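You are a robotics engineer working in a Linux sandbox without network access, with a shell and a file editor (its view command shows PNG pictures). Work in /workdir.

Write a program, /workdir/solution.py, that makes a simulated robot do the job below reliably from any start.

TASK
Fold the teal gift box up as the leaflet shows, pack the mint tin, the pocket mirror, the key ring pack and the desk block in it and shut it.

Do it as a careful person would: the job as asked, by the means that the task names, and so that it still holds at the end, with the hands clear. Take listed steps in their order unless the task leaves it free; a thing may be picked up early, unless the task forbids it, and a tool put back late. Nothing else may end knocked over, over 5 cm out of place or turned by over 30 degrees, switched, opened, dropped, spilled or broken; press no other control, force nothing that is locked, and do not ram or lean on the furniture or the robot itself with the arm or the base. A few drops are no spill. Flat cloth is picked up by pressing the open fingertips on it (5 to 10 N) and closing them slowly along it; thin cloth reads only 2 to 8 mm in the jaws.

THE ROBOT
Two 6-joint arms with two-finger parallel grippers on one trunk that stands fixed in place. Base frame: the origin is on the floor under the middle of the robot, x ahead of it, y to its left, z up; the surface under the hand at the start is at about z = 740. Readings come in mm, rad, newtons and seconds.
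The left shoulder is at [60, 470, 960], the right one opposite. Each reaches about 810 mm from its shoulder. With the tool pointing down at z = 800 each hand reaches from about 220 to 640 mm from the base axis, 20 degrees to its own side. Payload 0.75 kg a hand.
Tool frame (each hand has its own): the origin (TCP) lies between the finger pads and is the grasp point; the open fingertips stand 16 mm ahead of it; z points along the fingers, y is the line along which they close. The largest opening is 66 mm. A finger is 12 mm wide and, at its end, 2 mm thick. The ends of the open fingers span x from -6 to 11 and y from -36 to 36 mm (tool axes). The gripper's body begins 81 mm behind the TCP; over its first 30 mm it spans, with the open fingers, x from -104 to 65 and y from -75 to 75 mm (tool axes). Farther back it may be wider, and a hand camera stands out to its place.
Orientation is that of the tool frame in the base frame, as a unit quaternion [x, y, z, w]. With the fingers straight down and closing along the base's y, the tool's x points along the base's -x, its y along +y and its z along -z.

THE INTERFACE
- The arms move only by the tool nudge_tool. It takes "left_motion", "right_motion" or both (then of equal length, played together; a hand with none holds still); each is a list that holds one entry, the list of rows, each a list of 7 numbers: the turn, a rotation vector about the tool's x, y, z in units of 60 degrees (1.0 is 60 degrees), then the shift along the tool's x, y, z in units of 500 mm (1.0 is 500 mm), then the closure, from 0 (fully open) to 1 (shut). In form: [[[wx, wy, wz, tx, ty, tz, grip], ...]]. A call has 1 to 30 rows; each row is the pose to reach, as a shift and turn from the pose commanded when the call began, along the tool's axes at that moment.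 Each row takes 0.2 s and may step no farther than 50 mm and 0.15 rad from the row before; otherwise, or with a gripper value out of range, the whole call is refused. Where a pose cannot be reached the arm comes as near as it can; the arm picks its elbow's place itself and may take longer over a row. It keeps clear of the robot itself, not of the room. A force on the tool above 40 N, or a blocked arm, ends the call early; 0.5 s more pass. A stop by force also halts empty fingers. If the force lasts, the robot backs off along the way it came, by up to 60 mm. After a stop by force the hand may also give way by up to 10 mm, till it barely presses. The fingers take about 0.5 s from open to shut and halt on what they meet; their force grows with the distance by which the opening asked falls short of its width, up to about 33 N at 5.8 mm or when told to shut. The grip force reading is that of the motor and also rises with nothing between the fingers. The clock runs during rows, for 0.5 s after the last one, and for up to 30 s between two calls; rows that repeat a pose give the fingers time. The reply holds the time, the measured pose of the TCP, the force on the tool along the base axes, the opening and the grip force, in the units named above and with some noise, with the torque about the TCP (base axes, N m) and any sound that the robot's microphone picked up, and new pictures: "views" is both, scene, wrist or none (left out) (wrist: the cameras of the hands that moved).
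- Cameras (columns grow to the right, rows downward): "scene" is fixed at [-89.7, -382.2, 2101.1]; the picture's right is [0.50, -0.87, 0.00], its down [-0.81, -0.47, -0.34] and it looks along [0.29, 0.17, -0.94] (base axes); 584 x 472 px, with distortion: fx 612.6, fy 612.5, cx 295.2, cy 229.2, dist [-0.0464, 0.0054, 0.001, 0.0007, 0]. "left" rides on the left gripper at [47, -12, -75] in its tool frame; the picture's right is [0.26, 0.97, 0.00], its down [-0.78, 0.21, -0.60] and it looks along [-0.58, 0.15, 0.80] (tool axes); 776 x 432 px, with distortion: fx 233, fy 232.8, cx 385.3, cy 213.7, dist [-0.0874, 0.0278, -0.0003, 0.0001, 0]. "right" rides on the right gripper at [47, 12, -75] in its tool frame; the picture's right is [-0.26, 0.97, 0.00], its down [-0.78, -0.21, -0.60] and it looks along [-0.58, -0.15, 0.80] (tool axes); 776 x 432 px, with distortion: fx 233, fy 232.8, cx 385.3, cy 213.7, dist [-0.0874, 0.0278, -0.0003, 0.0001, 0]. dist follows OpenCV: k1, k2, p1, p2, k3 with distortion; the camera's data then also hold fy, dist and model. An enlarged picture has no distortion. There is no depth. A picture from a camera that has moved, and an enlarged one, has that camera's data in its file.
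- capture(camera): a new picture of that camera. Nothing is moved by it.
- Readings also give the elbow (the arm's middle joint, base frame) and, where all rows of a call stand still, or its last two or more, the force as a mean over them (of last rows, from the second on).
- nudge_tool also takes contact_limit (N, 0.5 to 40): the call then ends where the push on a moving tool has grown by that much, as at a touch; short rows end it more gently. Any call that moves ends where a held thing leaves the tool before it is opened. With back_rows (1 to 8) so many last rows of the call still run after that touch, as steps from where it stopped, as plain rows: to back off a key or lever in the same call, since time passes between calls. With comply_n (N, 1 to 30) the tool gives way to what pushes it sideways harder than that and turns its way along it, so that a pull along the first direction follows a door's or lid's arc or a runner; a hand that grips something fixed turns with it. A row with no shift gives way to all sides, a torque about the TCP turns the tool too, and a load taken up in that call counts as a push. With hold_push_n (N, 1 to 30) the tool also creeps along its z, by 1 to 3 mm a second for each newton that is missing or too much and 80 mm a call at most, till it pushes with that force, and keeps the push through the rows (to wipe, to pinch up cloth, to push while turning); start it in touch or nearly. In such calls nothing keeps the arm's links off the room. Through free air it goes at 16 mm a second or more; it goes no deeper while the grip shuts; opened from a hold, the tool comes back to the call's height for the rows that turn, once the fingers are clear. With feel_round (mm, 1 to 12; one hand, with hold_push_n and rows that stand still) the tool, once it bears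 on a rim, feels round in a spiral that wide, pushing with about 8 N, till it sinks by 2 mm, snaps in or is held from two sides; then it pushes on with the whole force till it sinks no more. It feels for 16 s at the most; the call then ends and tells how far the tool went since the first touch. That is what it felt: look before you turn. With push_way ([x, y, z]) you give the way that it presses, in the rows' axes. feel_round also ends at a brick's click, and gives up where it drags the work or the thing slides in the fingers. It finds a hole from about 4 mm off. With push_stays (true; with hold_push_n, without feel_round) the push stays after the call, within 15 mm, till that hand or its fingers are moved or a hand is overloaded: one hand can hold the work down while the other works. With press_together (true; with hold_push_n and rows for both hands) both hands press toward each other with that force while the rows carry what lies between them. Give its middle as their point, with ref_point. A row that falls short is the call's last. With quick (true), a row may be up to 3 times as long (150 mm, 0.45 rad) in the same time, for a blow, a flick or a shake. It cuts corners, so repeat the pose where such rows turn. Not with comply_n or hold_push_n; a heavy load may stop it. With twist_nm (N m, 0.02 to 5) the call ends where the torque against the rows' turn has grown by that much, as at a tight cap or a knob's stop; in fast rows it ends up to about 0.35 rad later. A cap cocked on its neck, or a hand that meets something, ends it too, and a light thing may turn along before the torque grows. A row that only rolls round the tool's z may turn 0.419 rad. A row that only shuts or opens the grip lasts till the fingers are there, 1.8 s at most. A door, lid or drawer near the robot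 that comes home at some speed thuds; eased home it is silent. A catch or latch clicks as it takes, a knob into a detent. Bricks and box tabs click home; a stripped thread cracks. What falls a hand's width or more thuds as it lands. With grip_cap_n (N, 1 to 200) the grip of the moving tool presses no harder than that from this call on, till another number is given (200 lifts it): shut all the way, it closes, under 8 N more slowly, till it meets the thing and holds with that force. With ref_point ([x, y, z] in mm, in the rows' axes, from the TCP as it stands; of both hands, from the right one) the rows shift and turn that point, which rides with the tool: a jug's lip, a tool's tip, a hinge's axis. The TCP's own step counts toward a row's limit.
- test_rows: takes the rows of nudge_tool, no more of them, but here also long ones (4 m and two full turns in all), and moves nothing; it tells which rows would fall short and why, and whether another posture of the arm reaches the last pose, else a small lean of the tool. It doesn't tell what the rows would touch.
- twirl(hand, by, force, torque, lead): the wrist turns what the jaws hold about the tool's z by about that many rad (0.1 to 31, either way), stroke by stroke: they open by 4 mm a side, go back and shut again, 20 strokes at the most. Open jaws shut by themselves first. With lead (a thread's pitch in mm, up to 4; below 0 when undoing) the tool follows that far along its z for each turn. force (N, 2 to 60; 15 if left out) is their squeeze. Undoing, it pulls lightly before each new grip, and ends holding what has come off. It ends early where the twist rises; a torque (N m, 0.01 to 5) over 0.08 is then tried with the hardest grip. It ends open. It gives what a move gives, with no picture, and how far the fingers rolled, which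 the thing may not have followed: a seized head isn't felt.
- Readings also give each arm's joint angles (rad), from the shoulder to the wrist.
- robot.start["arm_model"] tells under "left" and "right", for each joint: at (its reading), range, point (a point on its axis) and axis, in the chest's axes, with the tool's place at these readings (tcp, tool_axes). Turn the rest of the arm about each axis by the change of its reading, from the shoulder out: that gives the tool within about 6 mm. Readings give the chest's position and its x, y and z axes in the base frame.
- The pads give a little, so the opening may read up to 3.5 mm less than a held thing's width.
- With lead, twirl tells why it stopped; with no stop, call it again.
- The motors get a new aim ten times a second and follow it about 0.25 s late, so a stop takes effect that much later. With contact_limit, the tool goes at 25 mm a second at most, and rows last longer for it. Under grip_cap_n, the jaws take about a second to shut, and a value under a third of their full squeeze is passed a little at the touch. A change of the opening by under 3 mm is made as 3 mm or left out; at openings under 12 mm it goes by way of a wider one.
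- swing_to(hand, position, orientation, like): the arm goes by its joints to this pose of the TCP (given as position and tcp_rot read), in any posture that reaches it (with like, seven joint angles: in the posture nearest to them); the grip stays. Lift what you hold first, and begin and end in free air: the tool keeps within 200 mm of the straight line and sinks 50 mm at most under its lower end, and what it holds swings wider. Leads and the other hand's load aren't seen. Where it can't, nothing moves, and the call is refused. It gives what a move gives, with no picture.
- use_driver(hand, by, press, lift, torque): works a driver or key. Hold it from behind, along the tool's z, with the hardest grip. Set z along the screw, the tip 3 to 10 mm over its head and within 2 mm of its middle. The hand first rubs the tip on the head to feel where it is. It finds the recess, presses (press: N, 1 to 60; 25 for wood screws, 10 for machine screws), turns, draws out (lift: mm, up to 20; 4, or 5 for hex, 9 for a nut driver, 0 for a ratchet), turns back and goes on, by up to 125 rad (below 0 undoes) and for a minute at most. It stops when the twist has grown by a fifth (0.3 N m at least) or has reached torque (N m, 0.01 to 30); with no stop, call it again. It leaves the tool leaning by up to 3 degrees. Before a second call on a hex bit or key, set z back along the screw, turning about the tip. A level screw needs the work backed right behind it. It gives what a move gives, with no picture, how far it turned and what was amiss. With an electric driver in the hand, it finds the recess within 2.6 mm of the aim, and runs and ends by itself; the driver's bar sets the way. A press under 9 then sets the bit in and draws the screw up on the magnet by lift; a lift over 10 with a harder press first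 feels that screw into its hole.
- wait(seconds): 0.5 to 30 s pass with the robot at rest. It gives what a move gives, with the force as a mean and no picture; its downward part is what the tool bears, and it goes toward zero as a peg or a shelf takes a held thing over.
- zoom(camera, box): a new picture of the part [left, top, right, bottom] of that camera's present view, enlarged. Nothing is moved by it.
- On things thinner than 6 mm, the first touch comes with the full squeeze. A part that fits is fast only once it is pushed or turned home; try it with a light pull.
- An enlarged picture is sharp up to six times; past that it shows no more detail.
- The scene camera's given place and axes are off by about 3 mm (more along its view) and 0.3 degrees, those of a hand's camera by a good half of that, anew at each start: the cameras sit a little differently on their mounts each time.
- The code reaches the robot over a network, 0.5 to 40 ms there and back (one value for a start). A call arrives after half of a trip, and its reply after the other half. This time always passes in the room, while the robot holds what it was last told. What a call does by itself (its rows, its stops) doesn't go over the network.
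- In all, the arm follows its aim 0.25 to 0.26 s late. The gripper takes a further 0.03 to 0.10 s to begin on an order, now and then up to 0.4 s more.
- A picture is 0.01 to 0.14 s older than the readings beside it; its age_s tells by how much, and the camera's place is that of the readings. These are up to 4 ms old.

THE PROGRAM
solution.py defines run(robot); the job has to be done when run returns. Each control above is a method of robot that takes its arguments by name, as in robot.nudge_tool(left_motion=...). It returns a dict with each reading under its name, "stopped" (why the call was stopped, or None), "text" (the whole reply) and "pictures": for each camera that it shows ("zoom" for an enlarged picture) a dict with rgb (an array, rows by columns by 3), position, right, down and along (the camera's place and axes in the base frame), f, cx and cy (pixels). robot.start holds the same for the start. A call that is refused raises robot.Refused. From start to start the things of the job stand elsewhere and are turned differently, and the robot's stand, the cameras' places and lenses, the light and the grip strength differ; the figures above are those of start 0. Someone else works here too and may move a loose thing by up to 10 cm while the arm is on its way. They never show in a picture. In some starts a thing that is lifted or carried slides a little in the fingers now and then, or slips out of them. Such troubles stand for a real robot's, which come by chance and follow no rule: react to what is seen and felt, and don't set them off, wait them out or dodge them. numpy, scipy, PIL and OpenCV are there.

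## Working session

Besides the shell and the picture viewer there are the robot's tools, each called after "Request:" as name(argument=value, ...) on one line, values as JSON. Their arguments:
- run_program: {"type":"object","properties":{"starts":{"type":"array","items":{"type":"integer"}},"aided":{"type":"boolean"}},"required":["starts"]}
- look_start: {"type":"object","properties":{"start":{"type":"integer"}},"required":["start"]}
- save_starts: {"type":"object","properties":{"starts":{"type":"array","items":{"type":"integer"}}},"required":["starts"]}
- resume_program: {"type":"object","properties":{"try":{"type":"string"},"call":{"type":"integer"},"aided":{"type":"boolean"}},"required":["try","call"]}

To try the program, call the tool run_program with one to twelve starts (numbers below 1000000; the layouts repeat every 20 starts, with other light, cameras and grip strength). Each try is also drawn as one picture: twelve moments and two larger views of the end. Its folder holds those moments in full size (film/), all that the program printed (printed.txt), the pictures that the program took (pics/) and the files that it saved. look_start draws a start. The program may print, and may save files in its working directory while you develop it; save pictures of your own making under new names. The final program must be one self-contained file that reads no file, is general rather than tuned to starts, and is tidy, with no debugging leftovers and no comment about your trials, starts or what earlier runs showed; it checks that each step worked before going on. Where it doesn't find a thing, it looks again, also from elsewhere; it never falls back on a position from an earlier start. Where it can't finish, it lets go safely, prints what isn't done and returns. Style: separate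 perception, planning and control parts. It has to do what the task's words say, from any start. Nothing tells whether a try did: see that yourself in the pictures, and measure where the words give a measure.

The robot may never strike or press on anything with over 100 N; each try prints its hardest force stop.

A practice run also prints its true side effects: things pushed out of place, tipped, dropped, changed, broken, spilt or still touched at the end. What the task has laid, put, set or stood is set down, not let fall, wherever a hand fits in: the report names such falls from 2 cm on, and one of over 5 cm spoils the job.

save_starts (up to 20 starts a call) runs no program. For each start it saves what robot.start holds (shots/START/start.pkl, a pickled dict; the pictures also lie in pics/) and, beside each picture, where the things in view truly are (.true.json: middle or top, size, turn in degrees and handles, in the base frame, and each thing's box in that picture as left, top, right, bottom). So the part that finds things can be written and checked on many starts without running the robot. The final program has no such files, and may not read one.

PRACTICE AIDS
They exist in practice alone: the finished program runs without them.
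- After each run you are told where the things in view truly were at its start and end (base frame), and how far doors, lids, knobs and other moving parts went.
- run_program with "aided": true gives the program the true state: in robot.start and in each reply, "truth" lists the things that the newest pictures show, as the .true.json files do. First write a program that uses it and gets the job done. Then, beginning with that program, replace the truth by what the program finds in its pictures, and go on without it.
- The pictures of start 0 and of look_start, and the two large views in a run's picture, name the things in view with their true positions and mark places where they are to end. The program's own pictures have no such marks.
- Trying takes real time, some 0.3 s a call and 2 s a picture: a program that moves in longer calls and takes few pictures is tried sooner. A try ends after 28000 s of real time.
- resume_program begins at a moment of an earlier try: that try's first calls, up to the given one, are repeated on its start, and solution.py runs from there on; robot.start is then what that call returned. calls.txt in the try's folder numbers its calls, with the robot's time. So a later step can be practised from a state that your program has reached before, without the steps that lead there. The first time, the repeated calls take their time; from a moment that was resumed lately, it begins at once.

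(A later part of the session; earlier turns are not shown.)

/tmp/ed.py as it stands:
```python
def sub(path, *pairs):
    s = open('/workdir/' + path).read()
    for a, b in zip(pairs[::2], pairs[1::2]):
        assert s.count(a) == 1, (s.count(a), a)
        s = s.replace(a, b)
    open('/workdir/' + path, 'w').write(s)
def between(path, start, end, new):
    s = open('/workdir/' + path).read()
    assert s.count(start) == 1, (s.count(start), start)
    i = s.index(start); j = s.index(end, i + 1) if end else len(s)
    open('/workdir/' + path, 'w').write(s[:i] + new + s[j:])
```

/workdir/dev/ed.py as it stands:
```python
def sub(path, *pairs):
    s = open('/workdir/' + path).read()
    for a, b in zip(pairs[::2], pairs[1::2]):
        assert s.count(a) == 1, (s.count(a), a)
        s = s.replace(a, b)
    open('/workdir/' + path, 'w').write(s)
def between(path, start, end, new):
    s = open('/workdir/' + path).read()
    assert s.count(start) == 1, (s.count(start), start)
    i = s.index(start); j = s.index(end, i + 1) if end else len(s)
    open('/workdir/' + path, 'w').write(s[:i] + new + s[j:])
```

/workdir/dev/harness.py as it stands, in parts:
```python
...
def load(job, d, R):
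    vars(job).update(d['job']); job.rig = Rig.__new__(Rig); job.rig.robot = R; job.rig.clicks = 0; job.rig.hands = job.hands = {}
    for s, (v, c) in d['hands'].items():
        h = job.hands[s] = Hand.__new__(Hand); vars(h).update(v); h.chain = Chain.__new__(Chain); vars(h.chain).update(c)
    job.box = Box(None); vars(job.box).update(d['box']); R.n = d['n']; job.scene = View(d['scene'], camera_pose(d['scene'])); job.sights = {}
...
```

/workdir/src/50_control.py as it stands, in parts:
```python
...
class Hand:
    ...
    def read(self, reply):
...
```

Request:
run_program(starts=[0,3,7,13,15,17], aided=true)

```text
start 0: the program ran to its end; ended at 901 s after 503 calls; force stops 2, the hardest at 45 N; side effects: none; picture: runs/059_start0/film.png
truly, at the start (base frame, mm): teal gift box middle [296.0, -215.0, 741.0], turned -175.0 degrees; mint tin middle [404.0, 89.0, 752.0], turned 54.0 degrees; teal gift box inside top [296.0, -217.0, 743.0], turned -175.0 degrees; pocket mirror middle [372.0, 216.0, 752.0], turned 71.0 degrees; key ring pack middle [323.0, 151.0, 752.0], turned 48.0 degrees; desk block middle [453.0, 151.0, 752.0], turned 47.0 degrees; teal gift box front wall middle [285.0, -89.0, 741.0], turned to -0.0 degrees (shut 90.0, open 0.0); teal gift box wall top middle [283.0, -60.0, 741.0], turned to -0.0 degrees (shut 90.0, open 0.0); order tray middle [388.0, 152.0, 744.0], turned 51.0 degrees; teal gift box left front ear middle [406.0, -77.0, 741.0], turned to -0.0 degrees (shut 90.0, open 0.0); teal gift box inner wall middle [280.0, -33.0, 741.0], turned to 0.0 degrees (shut 90.0, open 0.0); teal gift box left side middle [417.0, -204.0, 741.0], turned to 0.0 degrees (shut 90.0, open 0.0); teal gift box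 right front ear middle [164.0, -99.0, 741.0], turned to -0.0 degrees (shut 90.0, open 0.0); teal gift box right side middle [175.0, -226.0, 741.0], turned to 0.0 degrees (shut 90.0, open 0.0); teal gift box back wall middle [307.0, -341.0, 741.0], turned to -0.0 degrees (shut 90.0, open 0.0); teal gift box left back ear middle [428.0, -330.0, 741.0], turned to 0.0 degrees (shut 90.0, open 0.0)
truly, at the end (base frame, mm): teal gift box middle [350.0, -145.0, 741.0], turned 179.0 degrees; mint tin middle [404.0, 89.0, 752.0], turned 54.0 degrees; teal gift box inside top [350.0, -147.0, 743.0], turned 179.0 degrees; pocket mirror middle [372.0, 216.0, 752.0], turned 71.0 degrees; key ring pack middle [323.0, 151.0, 752.0], turned 48.0 degrees; desk block middle [453.0, 151.0, 752.0], turned 47.0 degrees; teal gift box left lid wing middle [458.0, -399.0, 742.0], turned to 1.1 degrees (shut 90.0, open 0.0); teal gift box left back ear middle [419.0, -254.0, 768.0], turned to 70.4 degrees (shut 90.0, open 0.0); teal gift box lid middle [346.0, -394.0, 741.0], turned to -0.0 degrees (shut 90.0, open 0.0); teal gift box back wall middle [348.0, -272.0, 742.0], turned to 0.0 degrees (shut 90.0, open 0.0); teal gift box lid flap middle [345.0, -511.0, 742.0], turned to 0.0 degrees (shut 90.0, open 0.0); teal gift box right back ear middle [274.0, -257.0, 768.0], turned to 58.3 degrees (shut 90.0, open 0.0); teal gift box left side middle [447.0, -147.0, 767.0], turned to 87.7 degrees (shut 90.0, open 0.0); teal gift box right lid wing middle [234.0, -395.0, 742.0], turned to 0.3 degrees (shut 90.0, open 0.0); gift box leaflet middle [687.0, -216.0, 873.0], turned -83.0 degrees; white printed t-shirt middle [436.0, 415.0, 764.0], its own corners (two of the hem, then the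 upper outer ends) [[429.0, 445.0, 741.0], [417.0, 423.0, 741.0], [460.0, 366.0, 741.0], [356.0, 431.0, 747.0]], the middle of its top edge [497.0, 416.0, 750.0], 23% lying open
truly, parts that move: teal gift box front wall turns from 90 (shut) to 0 (open) degrees: -0 at the start, -0.1 to 91.9 on the way, 51.7 at the end; teal gift box wall top turns from 90 (shut) to 0 (open) degrees: -0 at the start, -0.1 to 24.8 on the way, 11.5 at the end; teal gift box left front ear turns from 90 (shut) to 0 (open) degrees: -0 at the start, -54.8 to 138.7 on the way, 85.5 at the end; teal gift box inner wall turns from 90 (shut) to 0 (open) degrees: 0 at the start, -0.2 to 125.1 on the way, 71.4 at the end; teal gift box left side turns from 90 (shut) to 0 (open) degrees: 0 at the start, 0 to 153.7 on the way, 87.7 at the end; teal gift box right front ear turns from 90 (shut) to 0 (open) degrees: -0 at the start, -46.4 to 137.5 on the way, 84.7 at the end; teal gift box right side turns from 90 (shut) to 0 (open) degrees: 0 at the start, 0 to 151.1 on the way, 86.7 at the end; teal gift box back wall turns from 90 (shut) to 0 (open) degrees: -0 at the start, -0.1 to 3.1 on the way, 0 at the end

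start 3: the program ran to its end; ended at 762 s after 419 calls; force stops 1, the hardest at 40 N; side effects: none; picture: runs/059_start3/film.png
truly, at the start (base frame, mm): teal gift box middle [319.0, -169.0, 741.0], turned 170.0 degrees; mint tin middle [349.0, 263.0, 752.0], turned -100.0 degrees; teal gift box inside top [318.0, -171.0, 743.0], turned 170.0 degrees; pocket mirror middle [431.0, 161.0, 752.0], turned -83.0 degrees; key ring pack middle [448.0, 241.0, 752.0], turned -106.0 degrees; desk block middle [330.0, 185.0, 752.0], turned -107.0 degrees; teal gift box front wall middle [340.0, -44.0, 741.0], turned to -0.0 degrees (shut 90.0, open 0.0); teal gift box wall top middle [345.0, -16.0, 741.0], turned to -0.0 degrees (shut 90.0, open 0.0); teal gift box inner wall middle [349.0, 11.0, 741.0], turned to 0.0 degrees (shut 90.0, open 0.0); teal gift box left front ear middle [460.0, -64.0, 741.0], turned to -0.0 degrees (shut 90.0, open 0.0); teal gift box right front ear middle [220.0, -23.0, 741.0], turned to -0.0 degrees (shut 90.0, open 0.0); teal gift box left side middle [439.0, -189.0, 741.0], turned to 0.0 degrees (shut 90.0, open 0.0); teal gift box right side middle [199.0, -149.0, 741.0], turned to 0.0 degrees (shut 90.0, open 0.0); order tray middle [390.0, 212.0, 744.0], turned -103.0 degrees; teal gift box back wall middle [297.0, -294.0, 741.0], turned to -0.0 degrees (shut 90.0, open 0.0); gift box leaflet middle [619.0, -211.0, 873.0], turned -88.0 degrees
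truly, at the end (base frame, mm): teal gift box middle [354.0, -143.0, 742.0], turned -179.0 degrees; mint tin middle [349.0, 263.0, 752.0], turned -100.0 degrees; teal gift box inside top [354.0, -145.0, 743.0], turned -179.0 degrees; pocket mirror middle [431.0, 161.0, 752.0], turned -83.0 degrees; key ring pack middle [448.0, 241.0, 752.0], turned -106.0 degrees; desk block middle [330.0, 185.0, 752.0], turned -107.0 degrees; teal gift box right back ear middle [286.0, -250.0, 768.0], turned to 74.9 degrees (shut 90.0, open 0.0); teal gift box right side middle [257.0, -145.0, 767.0], turned to 87.3 degrees (shut 90.0, open 0.0); teal gift box back wall middle [357.0, -270.0, 741.0], turned to -0.0 degrees (shut 90.0, open 0.0); teal gift box left back ear middle [428.0, -248.0, 768.0], turned to 73.1 degrees (shut 90.0, open 0.0); teal gift box left side middle [452.0, -141.0, 767.0], turned to 87.3 degrees (shut 90.0, open 0.0); teal gift box right front ear middle [284.0, -44.0, 768.0], turned to 85.3 degrees (shut 90.0, open 0.0); teal gift box inner wall middle [352.0, -27.0, 802.0], turned to 74.8 degrees (shut 90.0, open 0.0); teal gift box front wall middle [352.0, -26.0, 761.0], turned to 51.9 degrees (shut 90.0, open 0.0); teal gift box wall top middle [352.0, -9.0, 784.0], turned to 15.0 degrees (shut 90.0, open 0.0); teal gift box lid middle [360.0, -391.0, 741.0], turned to 0.0 degrees (shut 90.0, open 0.0)
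truly, parts that move: teal gift box front wall turns from 90 (shut) to 0 (open) degrees: -0 at the start, -0.1 to 90.6 on the way, 51.9 at the end; teal gift box wall top turns from 90 (shut) to 0 (open) degrees: -0 at the start, -0.2 to 30.2 on the way, 15 at the end; teal gift box inner wall turns from 90 (shut) to 0 (open) degrees: 0 at the start, 0 to 125.6 on the way, 74.8 at the end; teal gift box left front ear turns from 90 (shut) to 0 (open) degrees: -0 at the start, -53.2 to 137 on the way, 85.3 at the end; teal gift box right front ear turns from 90 (shut) to 0 (open) degrees: -0 at the start, -62.1 to 145.5 on the way, 85.3 at the end; teal gift box left side turns from 90 (shut) to 0 (open) degrees: 0 at the start, 0 to 153.1 on the way, 87.3 at the end; teal gift box right side turns from 90 (shut) to 0 (open) degrees: 0 at the start, 0 to 155 on the way, 87.3 at the end; teal gift box back wall turns from 90 (shut) to 0 (open) degrees: -0 at the start, -0.2 to 0.1 on the way, -0 at the end

start 7: the program ran to its end; ended at 183 s after 157 calls; force stops 0; side effects: none; picture: runs/059_start7/film.png
truly, at the start (base frame, mm): teal gift box middle [307.0, -256.0, 741.0], turned 175.0 degrees; mint tin middle [449.0, 175.0, 752.0], turned 139.0 degrees; teal gift box inside top [307.0, -258.0, 743.0], turned 175.0 degrees; pocket mirror middle [319.0, 155.0, 752.0], turned 156.0 degrees; key ring pack middle [380.0, 100.0, 752.0], turned 133.0 degrees; desk block middle [391.0, 230.0, 752.0], turned 132.0 degrees; teal gift box left side middle [428.0, -267.0, 741.0], turned to 0.0 degrees (shut 90.0, open 0.0); teal gift box front wall middle [319.0, -130.0, 741.0], turned to -0.0 degrees (shut 90.0, open 0.0); teal gift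 box left front ear middle [440.0, -140.0, 741.0], turned to -0.0 degrees (shut 90.0, open 0.0); teal gift box wall top middle [321.0, -102.0, 741.0], turned to -0.0 degrees (shut 90.0, open 0.0); order tray middle [384.0, 165.0, 744.0], turned 136.0 degrees; teal gift box inner wall middle [324.0, -74.0, 741.0], turned to 0.0 degrees (shut 90.0, open 0.0); teal gift box right side middle [186.0, -245.0, 741.0], turned to 0.0 degrees (shut 90.0, open 0.0); teal gift box back wall middle [296.0, -383.0, 741.0], turned to -0.0 degrees (shut 90.0, open 0.0); teal gift box right front ear middle [198.0, -118.0, 741.0], turned to -0.0 degrees (shut 90.0, open 0.0); teal gift box left back ear middle [417.0, -393.0, 741.0], turned to 0.0 degrees (shut 90.0, open 0.0)
truly, at the end (base frame, mm): teal gift box middle [340.0, -215.0, 742.0], turned 177.0 degrees; mint tin middle [449.0, 175.0, 752.0], turned 139.0 degrees; teal gift box inside top [340.0, -216.0, 743.0], turned 177.0 degrees; pocket mirror middle [319.0, 155.0, 752.0], turned 156.0 degrees; key ring pack middle [380.0, 100.0, 752.0], turned 133.0 degrees; desk block middle [391.0, 230.0, 752.0], turned 132.0 degrees; teal gift box left side middle [462.0, -220.0, 744.0], turned to 5.7 degrees (shut 90.0, open 0.0); teal gift box left back ear middle [456.0, -346.0, 744.0], turned to 0.0 degrees (shut 90.0, open 0.0); teal gift box left front ear middle [468.0, -93.0, 744.0], turned to 0.0 degrees (shut 90.0, open 0.0); teal gift box front wall middle [346.0, -88.0, 742.0], turned to 0.0 degrees (shut 90.0, open 0.0); teal gift box back wall middle [334.0, -341.0, 741.0], turned to -0.0 degrees (shut 90.0, open 0.0); teal gift box wall top middle [348.0, -60.0, 742.0], turned to -0.0 degrees (shut 90.0, open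 0.0); gift box leaflet middle [696.0, -235.0, 873.0], turned -82.0 degrees; teal gift box inner wall middle [349.0, -32.0, 742.0], turned to 0.0 degrees (shut 90.0, open 0.0); teal gift box right side middle [219.0, -209.0, 742.0], turned to 0.0 degrees (shut 90.0, open 0.0); white printed t-shirt middle [436.0, 415.0, 764.0], its own corners (two of the hem, then the upper outer ends) [[429.0, 445.0, 741.0], [417.0, 423.0, 741.0], [460.0, 366.0, 741.0], [356.0, 431.0, 747.0]], the middle of its top edge [497.0, 416.0, 750.0], 23% lying open
truly, parts that move: teal gift box left side turns from 90 (shut) to 0 (open) degrees: 0 at the start, 0 to 21.7 on the way, 5.7 at the end; teal gift box front wall turns from 90 (shut) to 0 (open) degrees: -0 at the start, -0 to 0.4 on the way, 0 at the end; teal gift box left front ear turns from 90 (shut) to 0 (open) degrees: -0 at the start, -0 to -0 on the way, 0 at the end; teal gift box wall top turns from 90 (shut) to 0 (open) degrees: -0 at the start, -0 to -0 on the way, -0 at the end; teal gift box inner wall turns from 90 (shut) to 0 (open) degrees: 0 at the start, 0 to 0.1 on the way, 0 at the end; teal gift box right side turns from 90 (shut) to 0 (open) degrees: 0 at the start, 0 to 0 on the way, 0 at the end; teal gift box back wall turns from 90 (shut) to 0 (open) degrees: -0 at the start, -0 to -0 on the way, -0 at the end; teal gift box right front ear turns from 90 (shut) to 0 (open) degrees: -0 at the start, -0 to -0 on the way, 0 at the end

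start 13: the program ran to its end; ended at 963 s after 517 calls; force stops 3, the hardest at 44 N; side effects: none; picture: runs/059_start13/film.png
truly, at the start (base frame, mm): teal gift box middle [417.0, -102.0, 741.0], turned 159.0 degrees; mint tin middle [398.0, 260.0, 752.0], turned -87.0 degrees; teal gift box inside top [416.0, -104.0, 743.0], turned 159.0 degrees; pocket mirror middle [502.0, 180.0, 752.0], turned -70.0 degrees; key ring pack middle [500.0, 262.0, 752.0], turned -93.0 degrees; desk block middle [398.0, 180.0, 752.0], turned -94.0 degrees; order tray middle [450.0, 220.0, 744.0], turned -90.0 degrees; teal gift box right front ear middle [349.0, 60.0, 741.0], turned to -0.0 degrees (shut 90.0, open 0.0); teal gift box inner wall middle [482.0, 69.0, 741.0], turned to 0.0 degrees (shut 90.0, open 0.0); teal gift box right side middle [303.0, -59.0, 741.0], turned to 0.0 degrees (shut 90.0, open 0.0); teal gift box wall top middle [472.0, 43.0, 741.0], turned to -0.0 degrees (shut 90.0, open 0.0); teal gift box right back ear middle [259.0, -177.0, 741.0], turned to 0.0 degrees (shut 90.0, open 0.0); teal gift box back wall middle [372.0, -221.0, 741.0], turned to -0.0 degrees (shut 90.0, open 0.0); teal gift box front wall middle [462.0, 16.0, 741.0], turned to -0.0 degrees (shut 90.0, open 0.0); teal gift box left side middle [531.0, -145.0, 741.0], turned to 0.0 degrees (shut 90.0, open 0.0); teal gift box left back ear middle [486.0, -263.0, 741.0], turned to 0.0 degrees (shut 90.0, open 0.0)
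truly, at the end (base frame, mm): teal gift box middle [358.0, -133.0, 741.0], turned -178.0 degrees; mint tin middle [398.0, 260.0, 752.0], turned -87.0 degrees; teal gift box inside top [358.0, -135.0, 743.0], turned -178.0 degrees; pocket mirror middle [502.0, 180.0, 752.0], turned -70.0 degrees; key ring pack middle [500.0, 262.0, 752.0], turned -93.0 degrees; desk block middle [398.0, 180.0, 752.0], turned -94.0 degrees; teal gift box right back ear middle [292.0, -241.0, 767.0], turned to 75.5 degrees (shut 90.0, open 0.0); teal gift box right side middle [261.0, -137.0, 767.0], turned to 89.4 degrees (shut 90.0, open 0.0); teal gift box back wall middle [363.0, -260.0, 742.0], turned to 0.0 degrees (shut 90.0, open 0.0); teal gift box left back ear middle [432.0, -237.0, 767.0], turned to 72.3 degrees (shut 90.0, open 0.0); teal gift box left side middle [454.0, -129.0, 767.0], turned to 89.5 degrees (shut 90.0, open 0.0); teal gift box inner wall middle [353.0, -18.0, 801.0], turned to 80.6 degrees (shut 90.0, open 0.0); teal gift box right front ear middle [286.0, -36.0, 767.0], turned to 86.9 degrees (shut 90.0, open 0.0); teal gift box front wall middle [353.0, -16.0, 761.0], turned to 52.3 degrees (shut 90.0, open 0.0); teal gift box left front ear middle [421.0, -31.0, 767.0], turned to 87.0 degrees (shut 90.0, open 0.0); teal gift box wall top middle [352.0, 0.0, 784.0], turned to 11.9 degrees (shut 90.0, open 0.0)
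truly, parts that move: teal gift box right front ear turns from 90 (shut) to 0 (open) degrees: -0 at the start, -59.9 to 145 on the way, 86.9 at the end; teal gift box inner wall turns from 90 (shut) to 0 (open) degrees: 0 at the start, 0 to 134.7 on the way, 80.6 at the end; teal gift box right side turns from 90 (shut) to 0 (open) degrees: 0 at the start, 0 to 154.6 on the way, 89.4 at the end; teal gift box wall top turns from 90 (shut) to 0 (open) degrees: -0 at the start, -0.2 to 26 on the way, 11.9 at the end; teal gift box right back ear turns from 90 (shut) to 0 (open) degrees: 0 at the start, -59.9 to 132.8 on the way, 75.5 at the end; teal gift box back wall turns from 90 (shut) to 0 (open) degrees: -0 at the start, -0.3 to 0.3 on the way, 0 at the end; teal gift box front wall turns from 90 (shut) to 0 (open) degrees: -0 at the start, -0.1 to 91.2 on the way, 52.3 at the end; teal gift box left side turns from 90 (shut) to 0 (open) degrees: 0 at the start, 0 to 156.7 on the way, 89.5 at the end

start 15: the program ran to its end; ended at 187 s after 154 calls; force stops 0; side effects: none; picture: runs/059_start15/film.png
truly, at the start (base frame, mm): teal gift box middle [377.0, -240.0, 741.0], turned -164.0 degrees; mint tin middle [297.0, 126.0, 752.0], turned -86.0 degrees; teal gift box inside top [378.0, -241.0, 743.0], turned -164.0 degrees; pocket mirror middle [402.0, 48.0, 752.0], turned -69.0 degrees; key ring pack middle [399.0, 130.0, 752.0], turned -92.0 degrees; desk block middle [298.0, 46.0, 752.0], turned -93.0 degrees; order tray middle [349.0, 87.0, 744.0], turned -89.0 degrees; teal gift box inner wall middle [327.0, -64.0, 741.0], turned to 0.0 degrees (shut 90.0, open 0.0); teal gift box front wall middle [342.0, -118.0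, 741.0], turned to -0.0 degrees (shut 90.0, open 0.0); teal gift box wall top middle [334.0, -90.0, 741.0], turned to -0.0 degrees (shut 90.0, open 0.0); teal gift box right front ear middle [225.0, -151.0, 741.0], turned to -0.0 degrees (shut 90.0, open 0.0); teal gift box left front ear middle [459.0, -83.0, 741.0], turned to -0.0 degrees (shut 90.0, open 0.0); teal gift box right side middle [261.0, -273.0, 741.0], turned to 0.0 degrees (shut 90.0, open 0.0); teal gift box left side middle [494.0, -206.0, 741.0], turned to 0.0 degrees (shut 90.0, open 0.0); white printed t-shirt middle [436.0, 366.0, 764.0], its own corners (two of the hem, then the upper outer ends) [[429.0, 395.0, 741.0], [417.0, 373.0, 741.0], [459.0, 316.0, 741.0], [356.0, 382.0, 747.0]], the middle of its top edge [497.0, 366.0, 750.0], 23% lying open; teal gift box back wall middle [413.0, -361.0, 741.0], turned to -0.0 degrees (shut 90.0, open 0.0)
truly, at the end (base frame, mm): teal gift box middle [344.0, -219.0, 741.0], turned -179.0 degrees; mint tin middle [297.0, 126.0, 752.0], turned -86.0 degrees; teal gift box inside top [344.0, -221.0, 743.0], turned -179.0 degrees; pocket mirror middle [402.0, 48.0, 752.0], turned -69.0 degrees; key ring pack middle [399.0, 130.0, 752.0], turned -92.0 degrees; desk block middle [298.0, 46.0, 752.0], turned -93.0 degrees; teal gift box left side middle [466.0, -217.0, 745.0], turned to 7.4 degrees (shut 90.0, open 0.0); teal gift box left back ear middle [467.0, -344.0, 745.0], turned to 0.0 degrees (shut 90.0, open 0.0); teal gift box left front ear middle [464.0, -90.0, 745.0], turned to 0.0 degrees (shut 90.0, open 0.0); teal gift box back wall middle [346.0, -346.0, 742.0], turned to 0.0 degrees (shut 90.0, open 0.0); teal gift box front wall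 middle [343.0, -92.0, 742.0], turned to 0.2 degrees (shut 90.0, open 0.0); teal gift box wall top middle [342.0, -64.0, 742.0], turned to -0.0 degrees (shut 90.0, open 0.0); gift box leaflet middle [672.0, -339.0, 873.0], turned -77.0 degrees; teal gift box inner wall middle [342.0, -36.0, 742.0], turned to 0.0 degrees (shut 90.0, open 0.0); white printed t-shirt middle [436.0, 366.0, 764.0], its own corners (two of the hem, then the upper outer ends) [[429.0, 395.0, 741.0], [417.0, 373.0, 741.0], [459.0, 316.0, 741.0], [356.0, 382.0, 747.0]], the middle of its top edge [497.0, 366.0, 750.0], 23% lying open; teal gift box right side middle [223.0, -220.0, 742.0], turned to 0.0 degrees (shut 90.0, open 0.0)
truly, parts that move: teal gift box inner wall turns from 90 (shut) to 0 (open) degrees: 0 at the start, 0 to 0 on the way, 0 at the end; teal gift box front wall turns from 90 (shut) to 0 (open) degrees: -0 at the start, -0 to 0.2 on the way, 0.2 at the end; teal gift box wall top turns from 90 (shut) to 0 (open) degrees: -0 at the start, -0 to -0 on the way, -0 at the end; teal gift box right front ear turns from 90 (shut) to 0 (open) degrees: -0 at the start, -0 to -0 on the way, 0 at the end; teal gift box left front ear turns from 90 (shut) to 0 (open) degrees: -0 at the start, -0 to -0 on the way, 0 at the end; teal gift box right side turns from 90 (shut) to 0 (open) degrees: 0 at the start, 0 to 0 on the way, 0 at the end; teal gift box left side turns from 90 (shut) to 0 (open) degrees: 0 at the start, 0 to 21.7 on the way, 7.4 at the end; teal gift box back wall turns from 90 (shut) to 0 (open) degrees: -0 at the start, -0 to -0 on the way, 0 at the end

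start 17: the program ran to its end; ended at 598 s after 289 calls; force stops 0; side effects: none; picture: runs/059_start17/film.png
truly, at the start (base frame, mm): teal gift box middle [373.0, -258.0, 741.0], turned -179.0 degrees; mint tin middle [383.0, 142.0, 752.0], turned -105.0 degrees; teal gift box inside top [373.0, -260.0, 743.0], turned -179.0 degrees; pocket mirror middle [457.0, 33.0, 752.0], turned -88.0 degrees; key ring pack middle [481.0, 112.0, 752.0], turned -111.0 degrees; desk block middle [358.0, 65.0, 752.0], turned -112.0 degrees; teal gift box right side middle [251.0, -261.0, 741.0], turned to 0.0 degrees (shut 90.0, open 0.0); order tray middle [420.0, 87.0, 744.0], turned -108.0 degrees; teal gift box front wall middle [370.0, -132.0, 741.0], turned to -0.0 degrees (shut 90.0, open 0.0); teal gift box back wall middle [376.0, -385.0, 741.0], turned to -0.0 degrees (shut 90.0, open 0.0); teal gift box inner wall middle [368.0, -75.0, 741.0], turned to 0.0 degrees (shut 90.0, open 0.0); teal gift box right front ear middle [248.0, -134.0, 741.0], turned to -0.0 degrees (shut 90.0, open 0.0); teal gift box wall top middle [369.0, -103.0, 741.0], turned to -0.0 degrees (shut 90.0, open 0.0); teal gift box left side middle [495.0, -255.0, 741.0], turned to 0.0 degrees (shut 90.0, open 0.0); teal gift box right back ear middle [255.0, -388.0, 741.0], turned to 0.0 degrees (shut 90.0, open 0.0); teal gift box left front ear middle [491.0, -128.0, 741.0], turned to -0.0 degrees (shut 90.0, open 0.0)
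truly, at the end (base frame, mm): teal gift box middle [378.0, -197.0, 742.0], turned -180.0 degrees; mint tin middle [383.0, 153.0, 752.0], turned -99.0 degrees; teal gift box inside top [378.0, -199.0, 743.0], turned -180.0 degrees; pocket mirror middle [468.0, 51.0, 752.0], turned -82.0 degrees; key ring pack middle [484.0, 132.0, 752.0], turned -105.0 degrees; desk block middle [367.0, 74.0, 752.0], turned -106.0 degrees; teal gift box right back ear middle [305.0, -310.0, 767.0], turned to 59.8 degrees (shut 90.0, open 0.0); teal gift box back wall middle [378.0, -324.0, 742.0], turned to 0.1 degrees (shut 90.0, open 0.0); teal gift box right side middle [280.0, -198.0, 767.0], turned to 87.5 degrees (shut 90.0, open 0.0); teal gift box left back ear middle [449.0, -304.0, 768.0], turned to 70.8 degrees (shut 90.0, open 0.0); teal gift box right lid wing middle [267.0, -449.0, 742.0], turned to 0.5 degrees (shut 90.0, open 0.0); teal gift box lid middle [379.0, -446.0, 742.0], turned to -0.1 degrees (shut 90.0, open 0.0); teal gift box left side middle [475.0, -197.0, 767.0], turned to 87.6 degrees (shut 90.0, open 0.0); teal gift box right front ear middle [308.0, -94.0, 768.0], turned to 78.4 degrees (shut 90.0, open 0.0); teal gift box left lid wing middle [490.0, -449.0, 742.0], turned to 0.6 degrees (shut 90.0, open 0.0); teal gift box front wall middle [377.0, -71.0, 742.0], turned to 0.1 degrees (shut 90.0, open 0.0)
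truly, parts that move: teal gift box right side turns from 90 (shut) to 0 (open) degrees: 0 at the start, 0 to 154 on the way, 87.5 at the end; teal gift box front wall turns from 90 (shut) to 0 (open) degrees: -0 at the start, -0 to 0.9 on the way, 0.1 at the end; teal gift box back wall turns from 90 (shut) to 0 (open) degrees: -0 at the start, -0.3 to 0.3 on the way, 0.1 at the end; teal gift box inner wall turns from 90 (shut) to 0 (open) degrees: 0 at the start, -0.1 to 0.1 on the way, -0.1 at the end; teal gift box right front ear turns from 90 (shut) to 0 (open) degrees: -0 at the start, -56.2 to 138.1 on the way, 78.4 at the end; teal gift box wall top turns from 90 (shut) to 0 (open) degrees: -0 at the start, -0.1 to 0.4 on the way, 0.3 at the end; teal gift box left side turns from 90 (shut) to 0 (open) degrees: 0 at the start, 0 to 151.7 on the way, 87.6 at the end; teal gift box right back ear turns from 90 (shut) to 0 (open) degrees: 0 at the start, -56.2 to 102.3 on the way, 59.8 at the end
```

```bash
cd /workdir
for s in 7 15; do grep -v "^cal\|CKPT" runs/059_start$s/out.txt | cut -c1-130 | sed -n '1,12p;$p'; done; echo; for s in 0 3 13 17; do grep -E "survey|near|end wall" runs/059_start$s/out.txt | tr '\n' ' ' | sed 's/  */ /g' | cut -c1-330; echo; done; echo; sed -n '/CKPT raise_front/,$p' runs/059_start3/out.txt | cut -c1-150 | head -16
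```

```text
  c46 survey pock 0.59 [-3 -3 -6] desk 0.47 [-3 -6 3] mint 0.51 [-5 -5 1] key  0.48 [-6 -4 2]
  c48 near pock 0.63 [-5 -5 -6]
  c50 near desk 0.72 [-2 -5 1]
  c52 near mint 0.60 [-3 -5 -1]
  c54 near key  0.68 [-1 -3 1]
t91 c64 r [331 -228 177] e[-4.6 -5.2 -0.5] z-0.2 [132, 273] 
t118 c77 r [325 -229 177] e[-4.3 -5.2 -0.3] z-0.0 [442] ls=7 lbe=1
  STOP c77 ['fold_flap', 'dev_look', 'look'] the box is not where it was
t140 c89 r [336 -219 177] e[-4.6 -4.7 -0.4] z-0.0 [453] ls=7 lbe=1
  STOP c89 ['fold_flap', 'dev_look', 'look'] the box is not where it was
t144 c95 r [336 -219 177] e[-4.6 -4.7 -0.4] z-0.0 [452] ls=7 lbe=1
  STOP c95 ['fold_flap', 'dev_look', 'look'] the box is not where it was
end wall 378
  c46 survey pock 0.48 [-2 0 9] desk 0.40 [0 -2 3] mint 0.56 [1 -2 1] key  0.51 [1 0 -3]
  c48 near pock 0.67 [2 0 9]
  c50 near desk 0.59 [1 -1 1]
  c52 near mint 0.59 [0 -1 -1]
  c54 near key  0.59 [-4 0 -1]
t93 c64 r [358 -222 185] e[3.2 0.6 -0.0] z-1.5 [125, 238] 
t114 c73 r [349 -219 181] e[3.6 -0.6 0.2] z-1.8 [139, 236] 
t142 c86 r [347 -220 181] e[2.4 -0.9 -0.0] z-0.0 [436] ls=10(7!) lfe=-2 lbe=3(0!)
  STOP c86 ['fold_flap', 'dev_look', 'look'] the box is not where it was
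t146 c92 r [347 -220 181] e[2.4 -0.9 -0.0] z-0.0 [436] ls=10(7!) lfe=-2 lbe=3(0!)
  STOP c92 ['fold_flap', 'dev_look', 'look'] the box is not where it was
t149 c98 r [347 -220 181] e[2.4 -0.9 -0.0] z-0.0 [437] ls=10(7!) lfe=-2 lbe=3(0!)
end wall 390

 c46 survey pock 0.56 [-2 4 -11] desk 0.49 [1 7 3] mint 0.59 [0 5 1] key 0.62 [1 5 2] c48 near pock 0.57 [1 5 -11] c50 near desk 0.68 [3 8 3] c52 near mint 0.60 [3 7 1] c54 near key 0.62 [1 5 1] CKPT fold_near_side call 178 t 355 wall 833 cpu 21 end wall 2206 

 c46 survey pock 0.57 [-3 5 -7] desk 0.48 [0 5 -3] mint 0.45 [-3 5 0] key 0.45 [-2 5 1] c48 near pock 0.67 [1 5 -7] c50 near desk 0.63 [-2 5 1] c52 near mint 0.62 [0 6 1] c54 near key 0.58 [-5 8 -1] CKPT fold_near_side call 166 t 321 wall 768 cpu 21 end wall 1948 

 c46 survey pock 0.52 [0 -6 10] desk 0.39 [8 -6 4] mint 0.61 [8 -4 2] key 0.56 [6 -6 -2] c48 near pock 0.65 [8 -6 10] c50 near desk 0.65 [9 -5 -3] c52 near mint 0.64 [10 -5 -1] c54 near key 0.59 [5 -5 -1] CKPT fold_near_side call 196 t 395 wall 902 cpu 23 end wall 2440 

 c46 survey pock 0.49 [-3 1 -2] desk 0.41 [2 -1 2] mint 0.53 [1 -2 0] key 0.55 [1 0 1] c48 near pock 0.68 [-3 1 -2] c50 near desk 0.65 [1 -3 -1] c52 near mint 0.66 [2 -3 1] c54 near key 0.60 [-3 0 1] CKPT fold_near_side call 156 t 319 wall 748 cpu 20 end wall 1425 


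CKPT raise_front call 322 t 630 wall 1553 cpu 38
t632 c326 r [335 -206 181] e[5.4 6.0 0.3] z0.0 [318] fw=87(0!) wt=84(15!) iw=95(54!) ls=94(90!) lfe=86(79!)
  STOP c326 ['lock_front', 'get_under_front', 'bring_to'] the box is not where it was
t635 c331 r [332 -206 181] e[3.1 6.0 0.0] z0.6 [38, 262] fw=88(0!) wt=84(15!) iw=95(54!) lfe=86(79!)
t646 c337 r [355 -142 180] e[2.1 4.5 0.2] z-1.9 [68, 416] fw=-3(0!) wt=20(15!) iw=54 rs=88 ls=94
t652 c341 l [355 -139 181] e[2.2 7.3 0.5] z0.9 [193, 354] fw=-2 wt=15 iw=57(54!) rs=88 ls=94
   c347 front fw=89 wt=15 iw=54 ls=84 rs=87 lfe=90 rfe=90 [353.0, -146.0, 741.0] l e[4 -2 5] F0 w66.0 r e[-1 -3 2] F25 w0.0
   c351 front fw=91 wt=23 iw=113 ls=85 rs=87 lfe=91 rfe=93 [353.0, -145.0, 741.0] l e[4 -3 19] F11 w18.3 r e[-0 -3 2] F28 w0.0
   c354 front fw=90 wt=26 iw=118 ls=86 rs=87 lfe=90 rfe=90 [353.0, -145.0, 741.0] l e[4 -5 18] F12 w16.5 r e[-0 -3 2] F28 w0.0
t680 c358 l [355 -137 181] e[2.0 8.4 0.4] z-2.0 [97, 202] fw=52 wt=36(15!) iw=73(68!) rs=87 ls=89(86!) lfe=80(85!)
t686 c362 r [357 -140 181] e[4.2 5.4 0.3] z0.0 [36, 287] fw=52 wt=44(15!) iw=74(68!) rs=86 ls=89(86!) lfe=80(85!)
t692 c366 l [357 -137 181] e[3.2 7.2 0.4] z0.1 [157, 296] fw=52 wt=11(15!) iw=74(68!) rs=87 ls=89 lfe=80(85!)
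   c371 front fw=90 wt=15 iw=68 ls=86 rs=86 lfe=90 rfe=90 [354.0, -144.0, 741.0] l e[-0 -3 4] F0 w66.0 r e[-0 -2 2] F24 w0.0
   c375 front fw=90 wt=23 iw=121 ls=86 rs=86 lfe=91 rfe=91 [354.0, -144.0, 741.0] l e[1 -3 15] F11 w18.3 r e[0 -2 2] F25 w0.0
   c378 front fw=90 wt=28 iw=125 ls=87 rs=87 lfe=90 rfe=90 [354.0, -144.0, 741.0] l e[1 -4 14] F10 w15.3 r e[1 -2 2] F25 w0.0
t715 c382 l [356 -135 181] e[2.5 9.1 0.4] z-0.9 [103, 243] fw=53 wt=43(15!) iw=77(73!) rs=87 ls=90 lfe=80(85!)
```

```bash
cd /workdir && ls runs/059_start3/pics | grep png | awk -F_ '$1>=362 && $1<=385' | tr '\n' ' '; grep -E "front fw" runs/059_start13/out.txt | head -6 | cut -c1-150; grep -E "front fw" runs/059_start0/out.txt | head -6 | cut -c1-150; grep -E "^c3(4[2-9]|5[0-5]) " runs/059_start3/trace.txt | cut -c1-120
```

```text
362_zoom.png 363_left.png 366_left.png 367_zoom.png 370_right.png 371_zoom.png 372_zoom.png 376_right.png 377_zoom.png 382_right.png 383_zoom.png    c359 front fw=90 wt=11 iw=55 ls=85 rs=87 lfe=90 rfe=90 [330.0, -202.0, 741.0] l e[4 -1 5] F2 w65.9 r e[-3 -1 1] F21 w0.0
   c363 front fw=51 wt=11 iw=55 ls=85 rs=87 lfe=83 rfe=85 [330.0, -202.0, 741.0] l e[1 -2 -1] F-1 w65.5 r e[-3 -0 1] F22 w0.0
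   c385 front fw=90 wt=11 iw=55 ls=84 rs=86 lfe=91 rfe=90 [352.0, -135.0, 741.0] l e[-1 1 1] F2 w65.9 r e[-1 -2 1] F25 w0.0
   c389 front fw=91 wt=16 iw=110 ls=85 rs=88 lfe=94 rfe=98 [353.0, -135.0, 741.0] l e[0 -1 22] F15 w21.8 r e[-0 -2 1] F27 w0.0
   c392 front fw=90 wt=25 iw=126 ls=86 rs=88 lfe=90 rfe=90 [353.0, -135.0, 741.0] l e[0 0 15] F15 w15.6 r e[-0 -2 1] F21 w0.0
   c409 front fw=90 wt=12 iw=72 ls=87 rs=88 lfe=90 rfe=90 [353.0, -134.0, 741.0] l e[-0 0 2] F5 w65.9 r e[-1 -1 1] F27 w0.0
   c351 front fw=91 wt=12 iw=55 ls=84 rs=82 lfe=93 rfe=92 [323.0, -222.0, 741.0] l e[-1 -0 3] F2 w66.0 r e[-0 -2 2] F27 w0.0
   c355 front fw=52 wt=12 iw=55 ls=84 rs=82 lfe=82 rfe=81 [323.0, -222.0, 741.0] l e[0 1 0] F-2 w65.8 r e[0 -1 2] F25 w0.0
   c377 front fw=91 wt=12 iw=55 ls=83 rs=82 lfe=91 rfe=91 [348.0, -145.0, 741.0] l e[0 -2 3] F1 w66.0 r e[-1 -3 2] F28 w0.0
   c381 front fw=92 wt=11 iw=93 ls=84 rs=83 lfe=104 rfe=102 [348.0, -145.0, 741.0] l e[1 -7 27] F15 w27.2 r e[-0 -2 2] F25 w0.0
   c384 front fw=92 wt=14 iw=90 ls=84 rs=83 lfe=104 rfe=101 [348.0, -145.0, 741.0] l e[1 -9 28] F21 w25.4 r e[-0 -3 2] F26 w0.0
   c401 front fw=90 wt=11 iw=56 ls=84 rs=84 lfe=91 rfe=91 [348.0, -145.0, 741.0] l e[0 -3 3] F0 w66.0 r e[0 -3 2] F25 w0.0
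c342 lock_front/get_under_front l e[0.4 1.6 0.1] F[-2 3 3] w65.7 s0
c343 get_under_front/trim l e[1.3 0.5 -0.4] F[-2 4 2] w65.7 s0
c345 w/work_front l e[4.0 -2.0 4.8] F[-1 8 0] w66.0 s1 r e[-1.0 -3.1 1.9] F[-5 -11 25] w0.0 s18
c349 w/work_front l e[3.7 -3.2 18.8] F[0 1 11] w18.3 s10 r e[-0.3 -2.8 1.7] F[-4 -5 28] w0.0 s18
c352 w/work_front l e[4.0 -4.6 18.0] F[-0 0 12] w16.5 s11 r e[-0.3 -2.7 1.8] F[-2 -3 28] w0.0 s18
c355 _run_code/lock_front l e[0.5 -0.4 0.9] F[0 -0 -3] w66.0 s0
```

```bash
cd /workdir
grep -h -A1 "passed its limit" runs/059_*/out.txt | grep STOP | cut -c1-110; cat > /tmp/a.py <<'E'
exec(open('/workdir/dev/p0.py').read())
exec(open('/workdir/src/40_planning.py').read());exec(open('/workdir/src/50_control.py').read())
from PIL import Image
def pic(f):
    j=json.load(open(f+'.json'));j=j.get('camera',j);p={k:(np.array(v) if isinstance(v,list) else v) for k,v in j.items()};p['rgb']=np.array(Image.open(f+'.png').convert('RGB'));return p
r='/workdir/runs/059_start7/';print(sorted(os.listdir(r+'pics'))[-60:][::2][:12])
print(open(r+'pics/'+[f for f in sorted(os.listdir(r+'pics')) if 'right.json' in f][7]).read()[:400])
E
python3 /tmp/a.py; sed -n '64,78p' runs/059_start7/calls.txt | tr '\n' ';'; ls runs/059_start7/pics | grep png | awk -F_ '$1>=60 && $1<=90' | tr '\n' ' '
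```

```text
  STOP c137 ['fold_flap', 'pry', 'move'] stopped in row 3 (right hand): the force on the tool passed 
  STOP c331 ['raise_front', 'w', 'work_front'] stopped in row 20 (right hand): the force on the tool passed
  STOP c81 ['fold_flap', 'pry', 'move'] stopped in row 13 (right hand): the force on the tool passed
  STOP c171 ['fold_flap', 'fold_over', 'move'] stopped in row 30 (right hand): the force on the tool passed
  STOP c342 ['raise_front', 'get_under_front', 'move'] stopped in row 9 (right hand): the force on the tool pa
  STOP c72 ['fold_flap', 'pry', 'move'] stopped in row 7 (right hand): the force on the tool passed 
['119_right.json', '120_zoom.json', '121_zoom.json', '125_right.json', '126_zoom.json', '127_zoom.json', '132_right.json', '133_zoom.json', '134_zoom.json', '138_right.json', '139_zoom.json', '140_zoom.json']
{"position": [452.2, -261.2, 909.1], "right": [-0.9536, 0.3011, 0.0085], "down": [0.2435, 0.7539, 0.6102], "along": [0.1773, 0.5839, -0.7922], "f": 233.0, "cx": 385.3, "cy": 213.7, "fy": 232.8, "dist": [-0.0874, 0.0278, -0.0003, 0.0001, 0], "model": "radial", "age_s": 0.111}
64 91.4 s zoom;65 93.0 s nudge_tool;66 93.7 s nudge_tool;67 97.1 s nudge_tool;68 98.7 s nudge_tool;69 102.2 s wait;70 104.1 s nudge_tool;71 107.6 s wait;72 113.2 s nudge_tool;73 116.3 s nudge_tool;74 117.5 s nudge_tool;75 117.5 s capture;76 117.6 s zoom;77 118.1 s zoom;78 119.3 s swing_to;061_left.png 063_left.png 076_right.png 077_zoom.png 
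```

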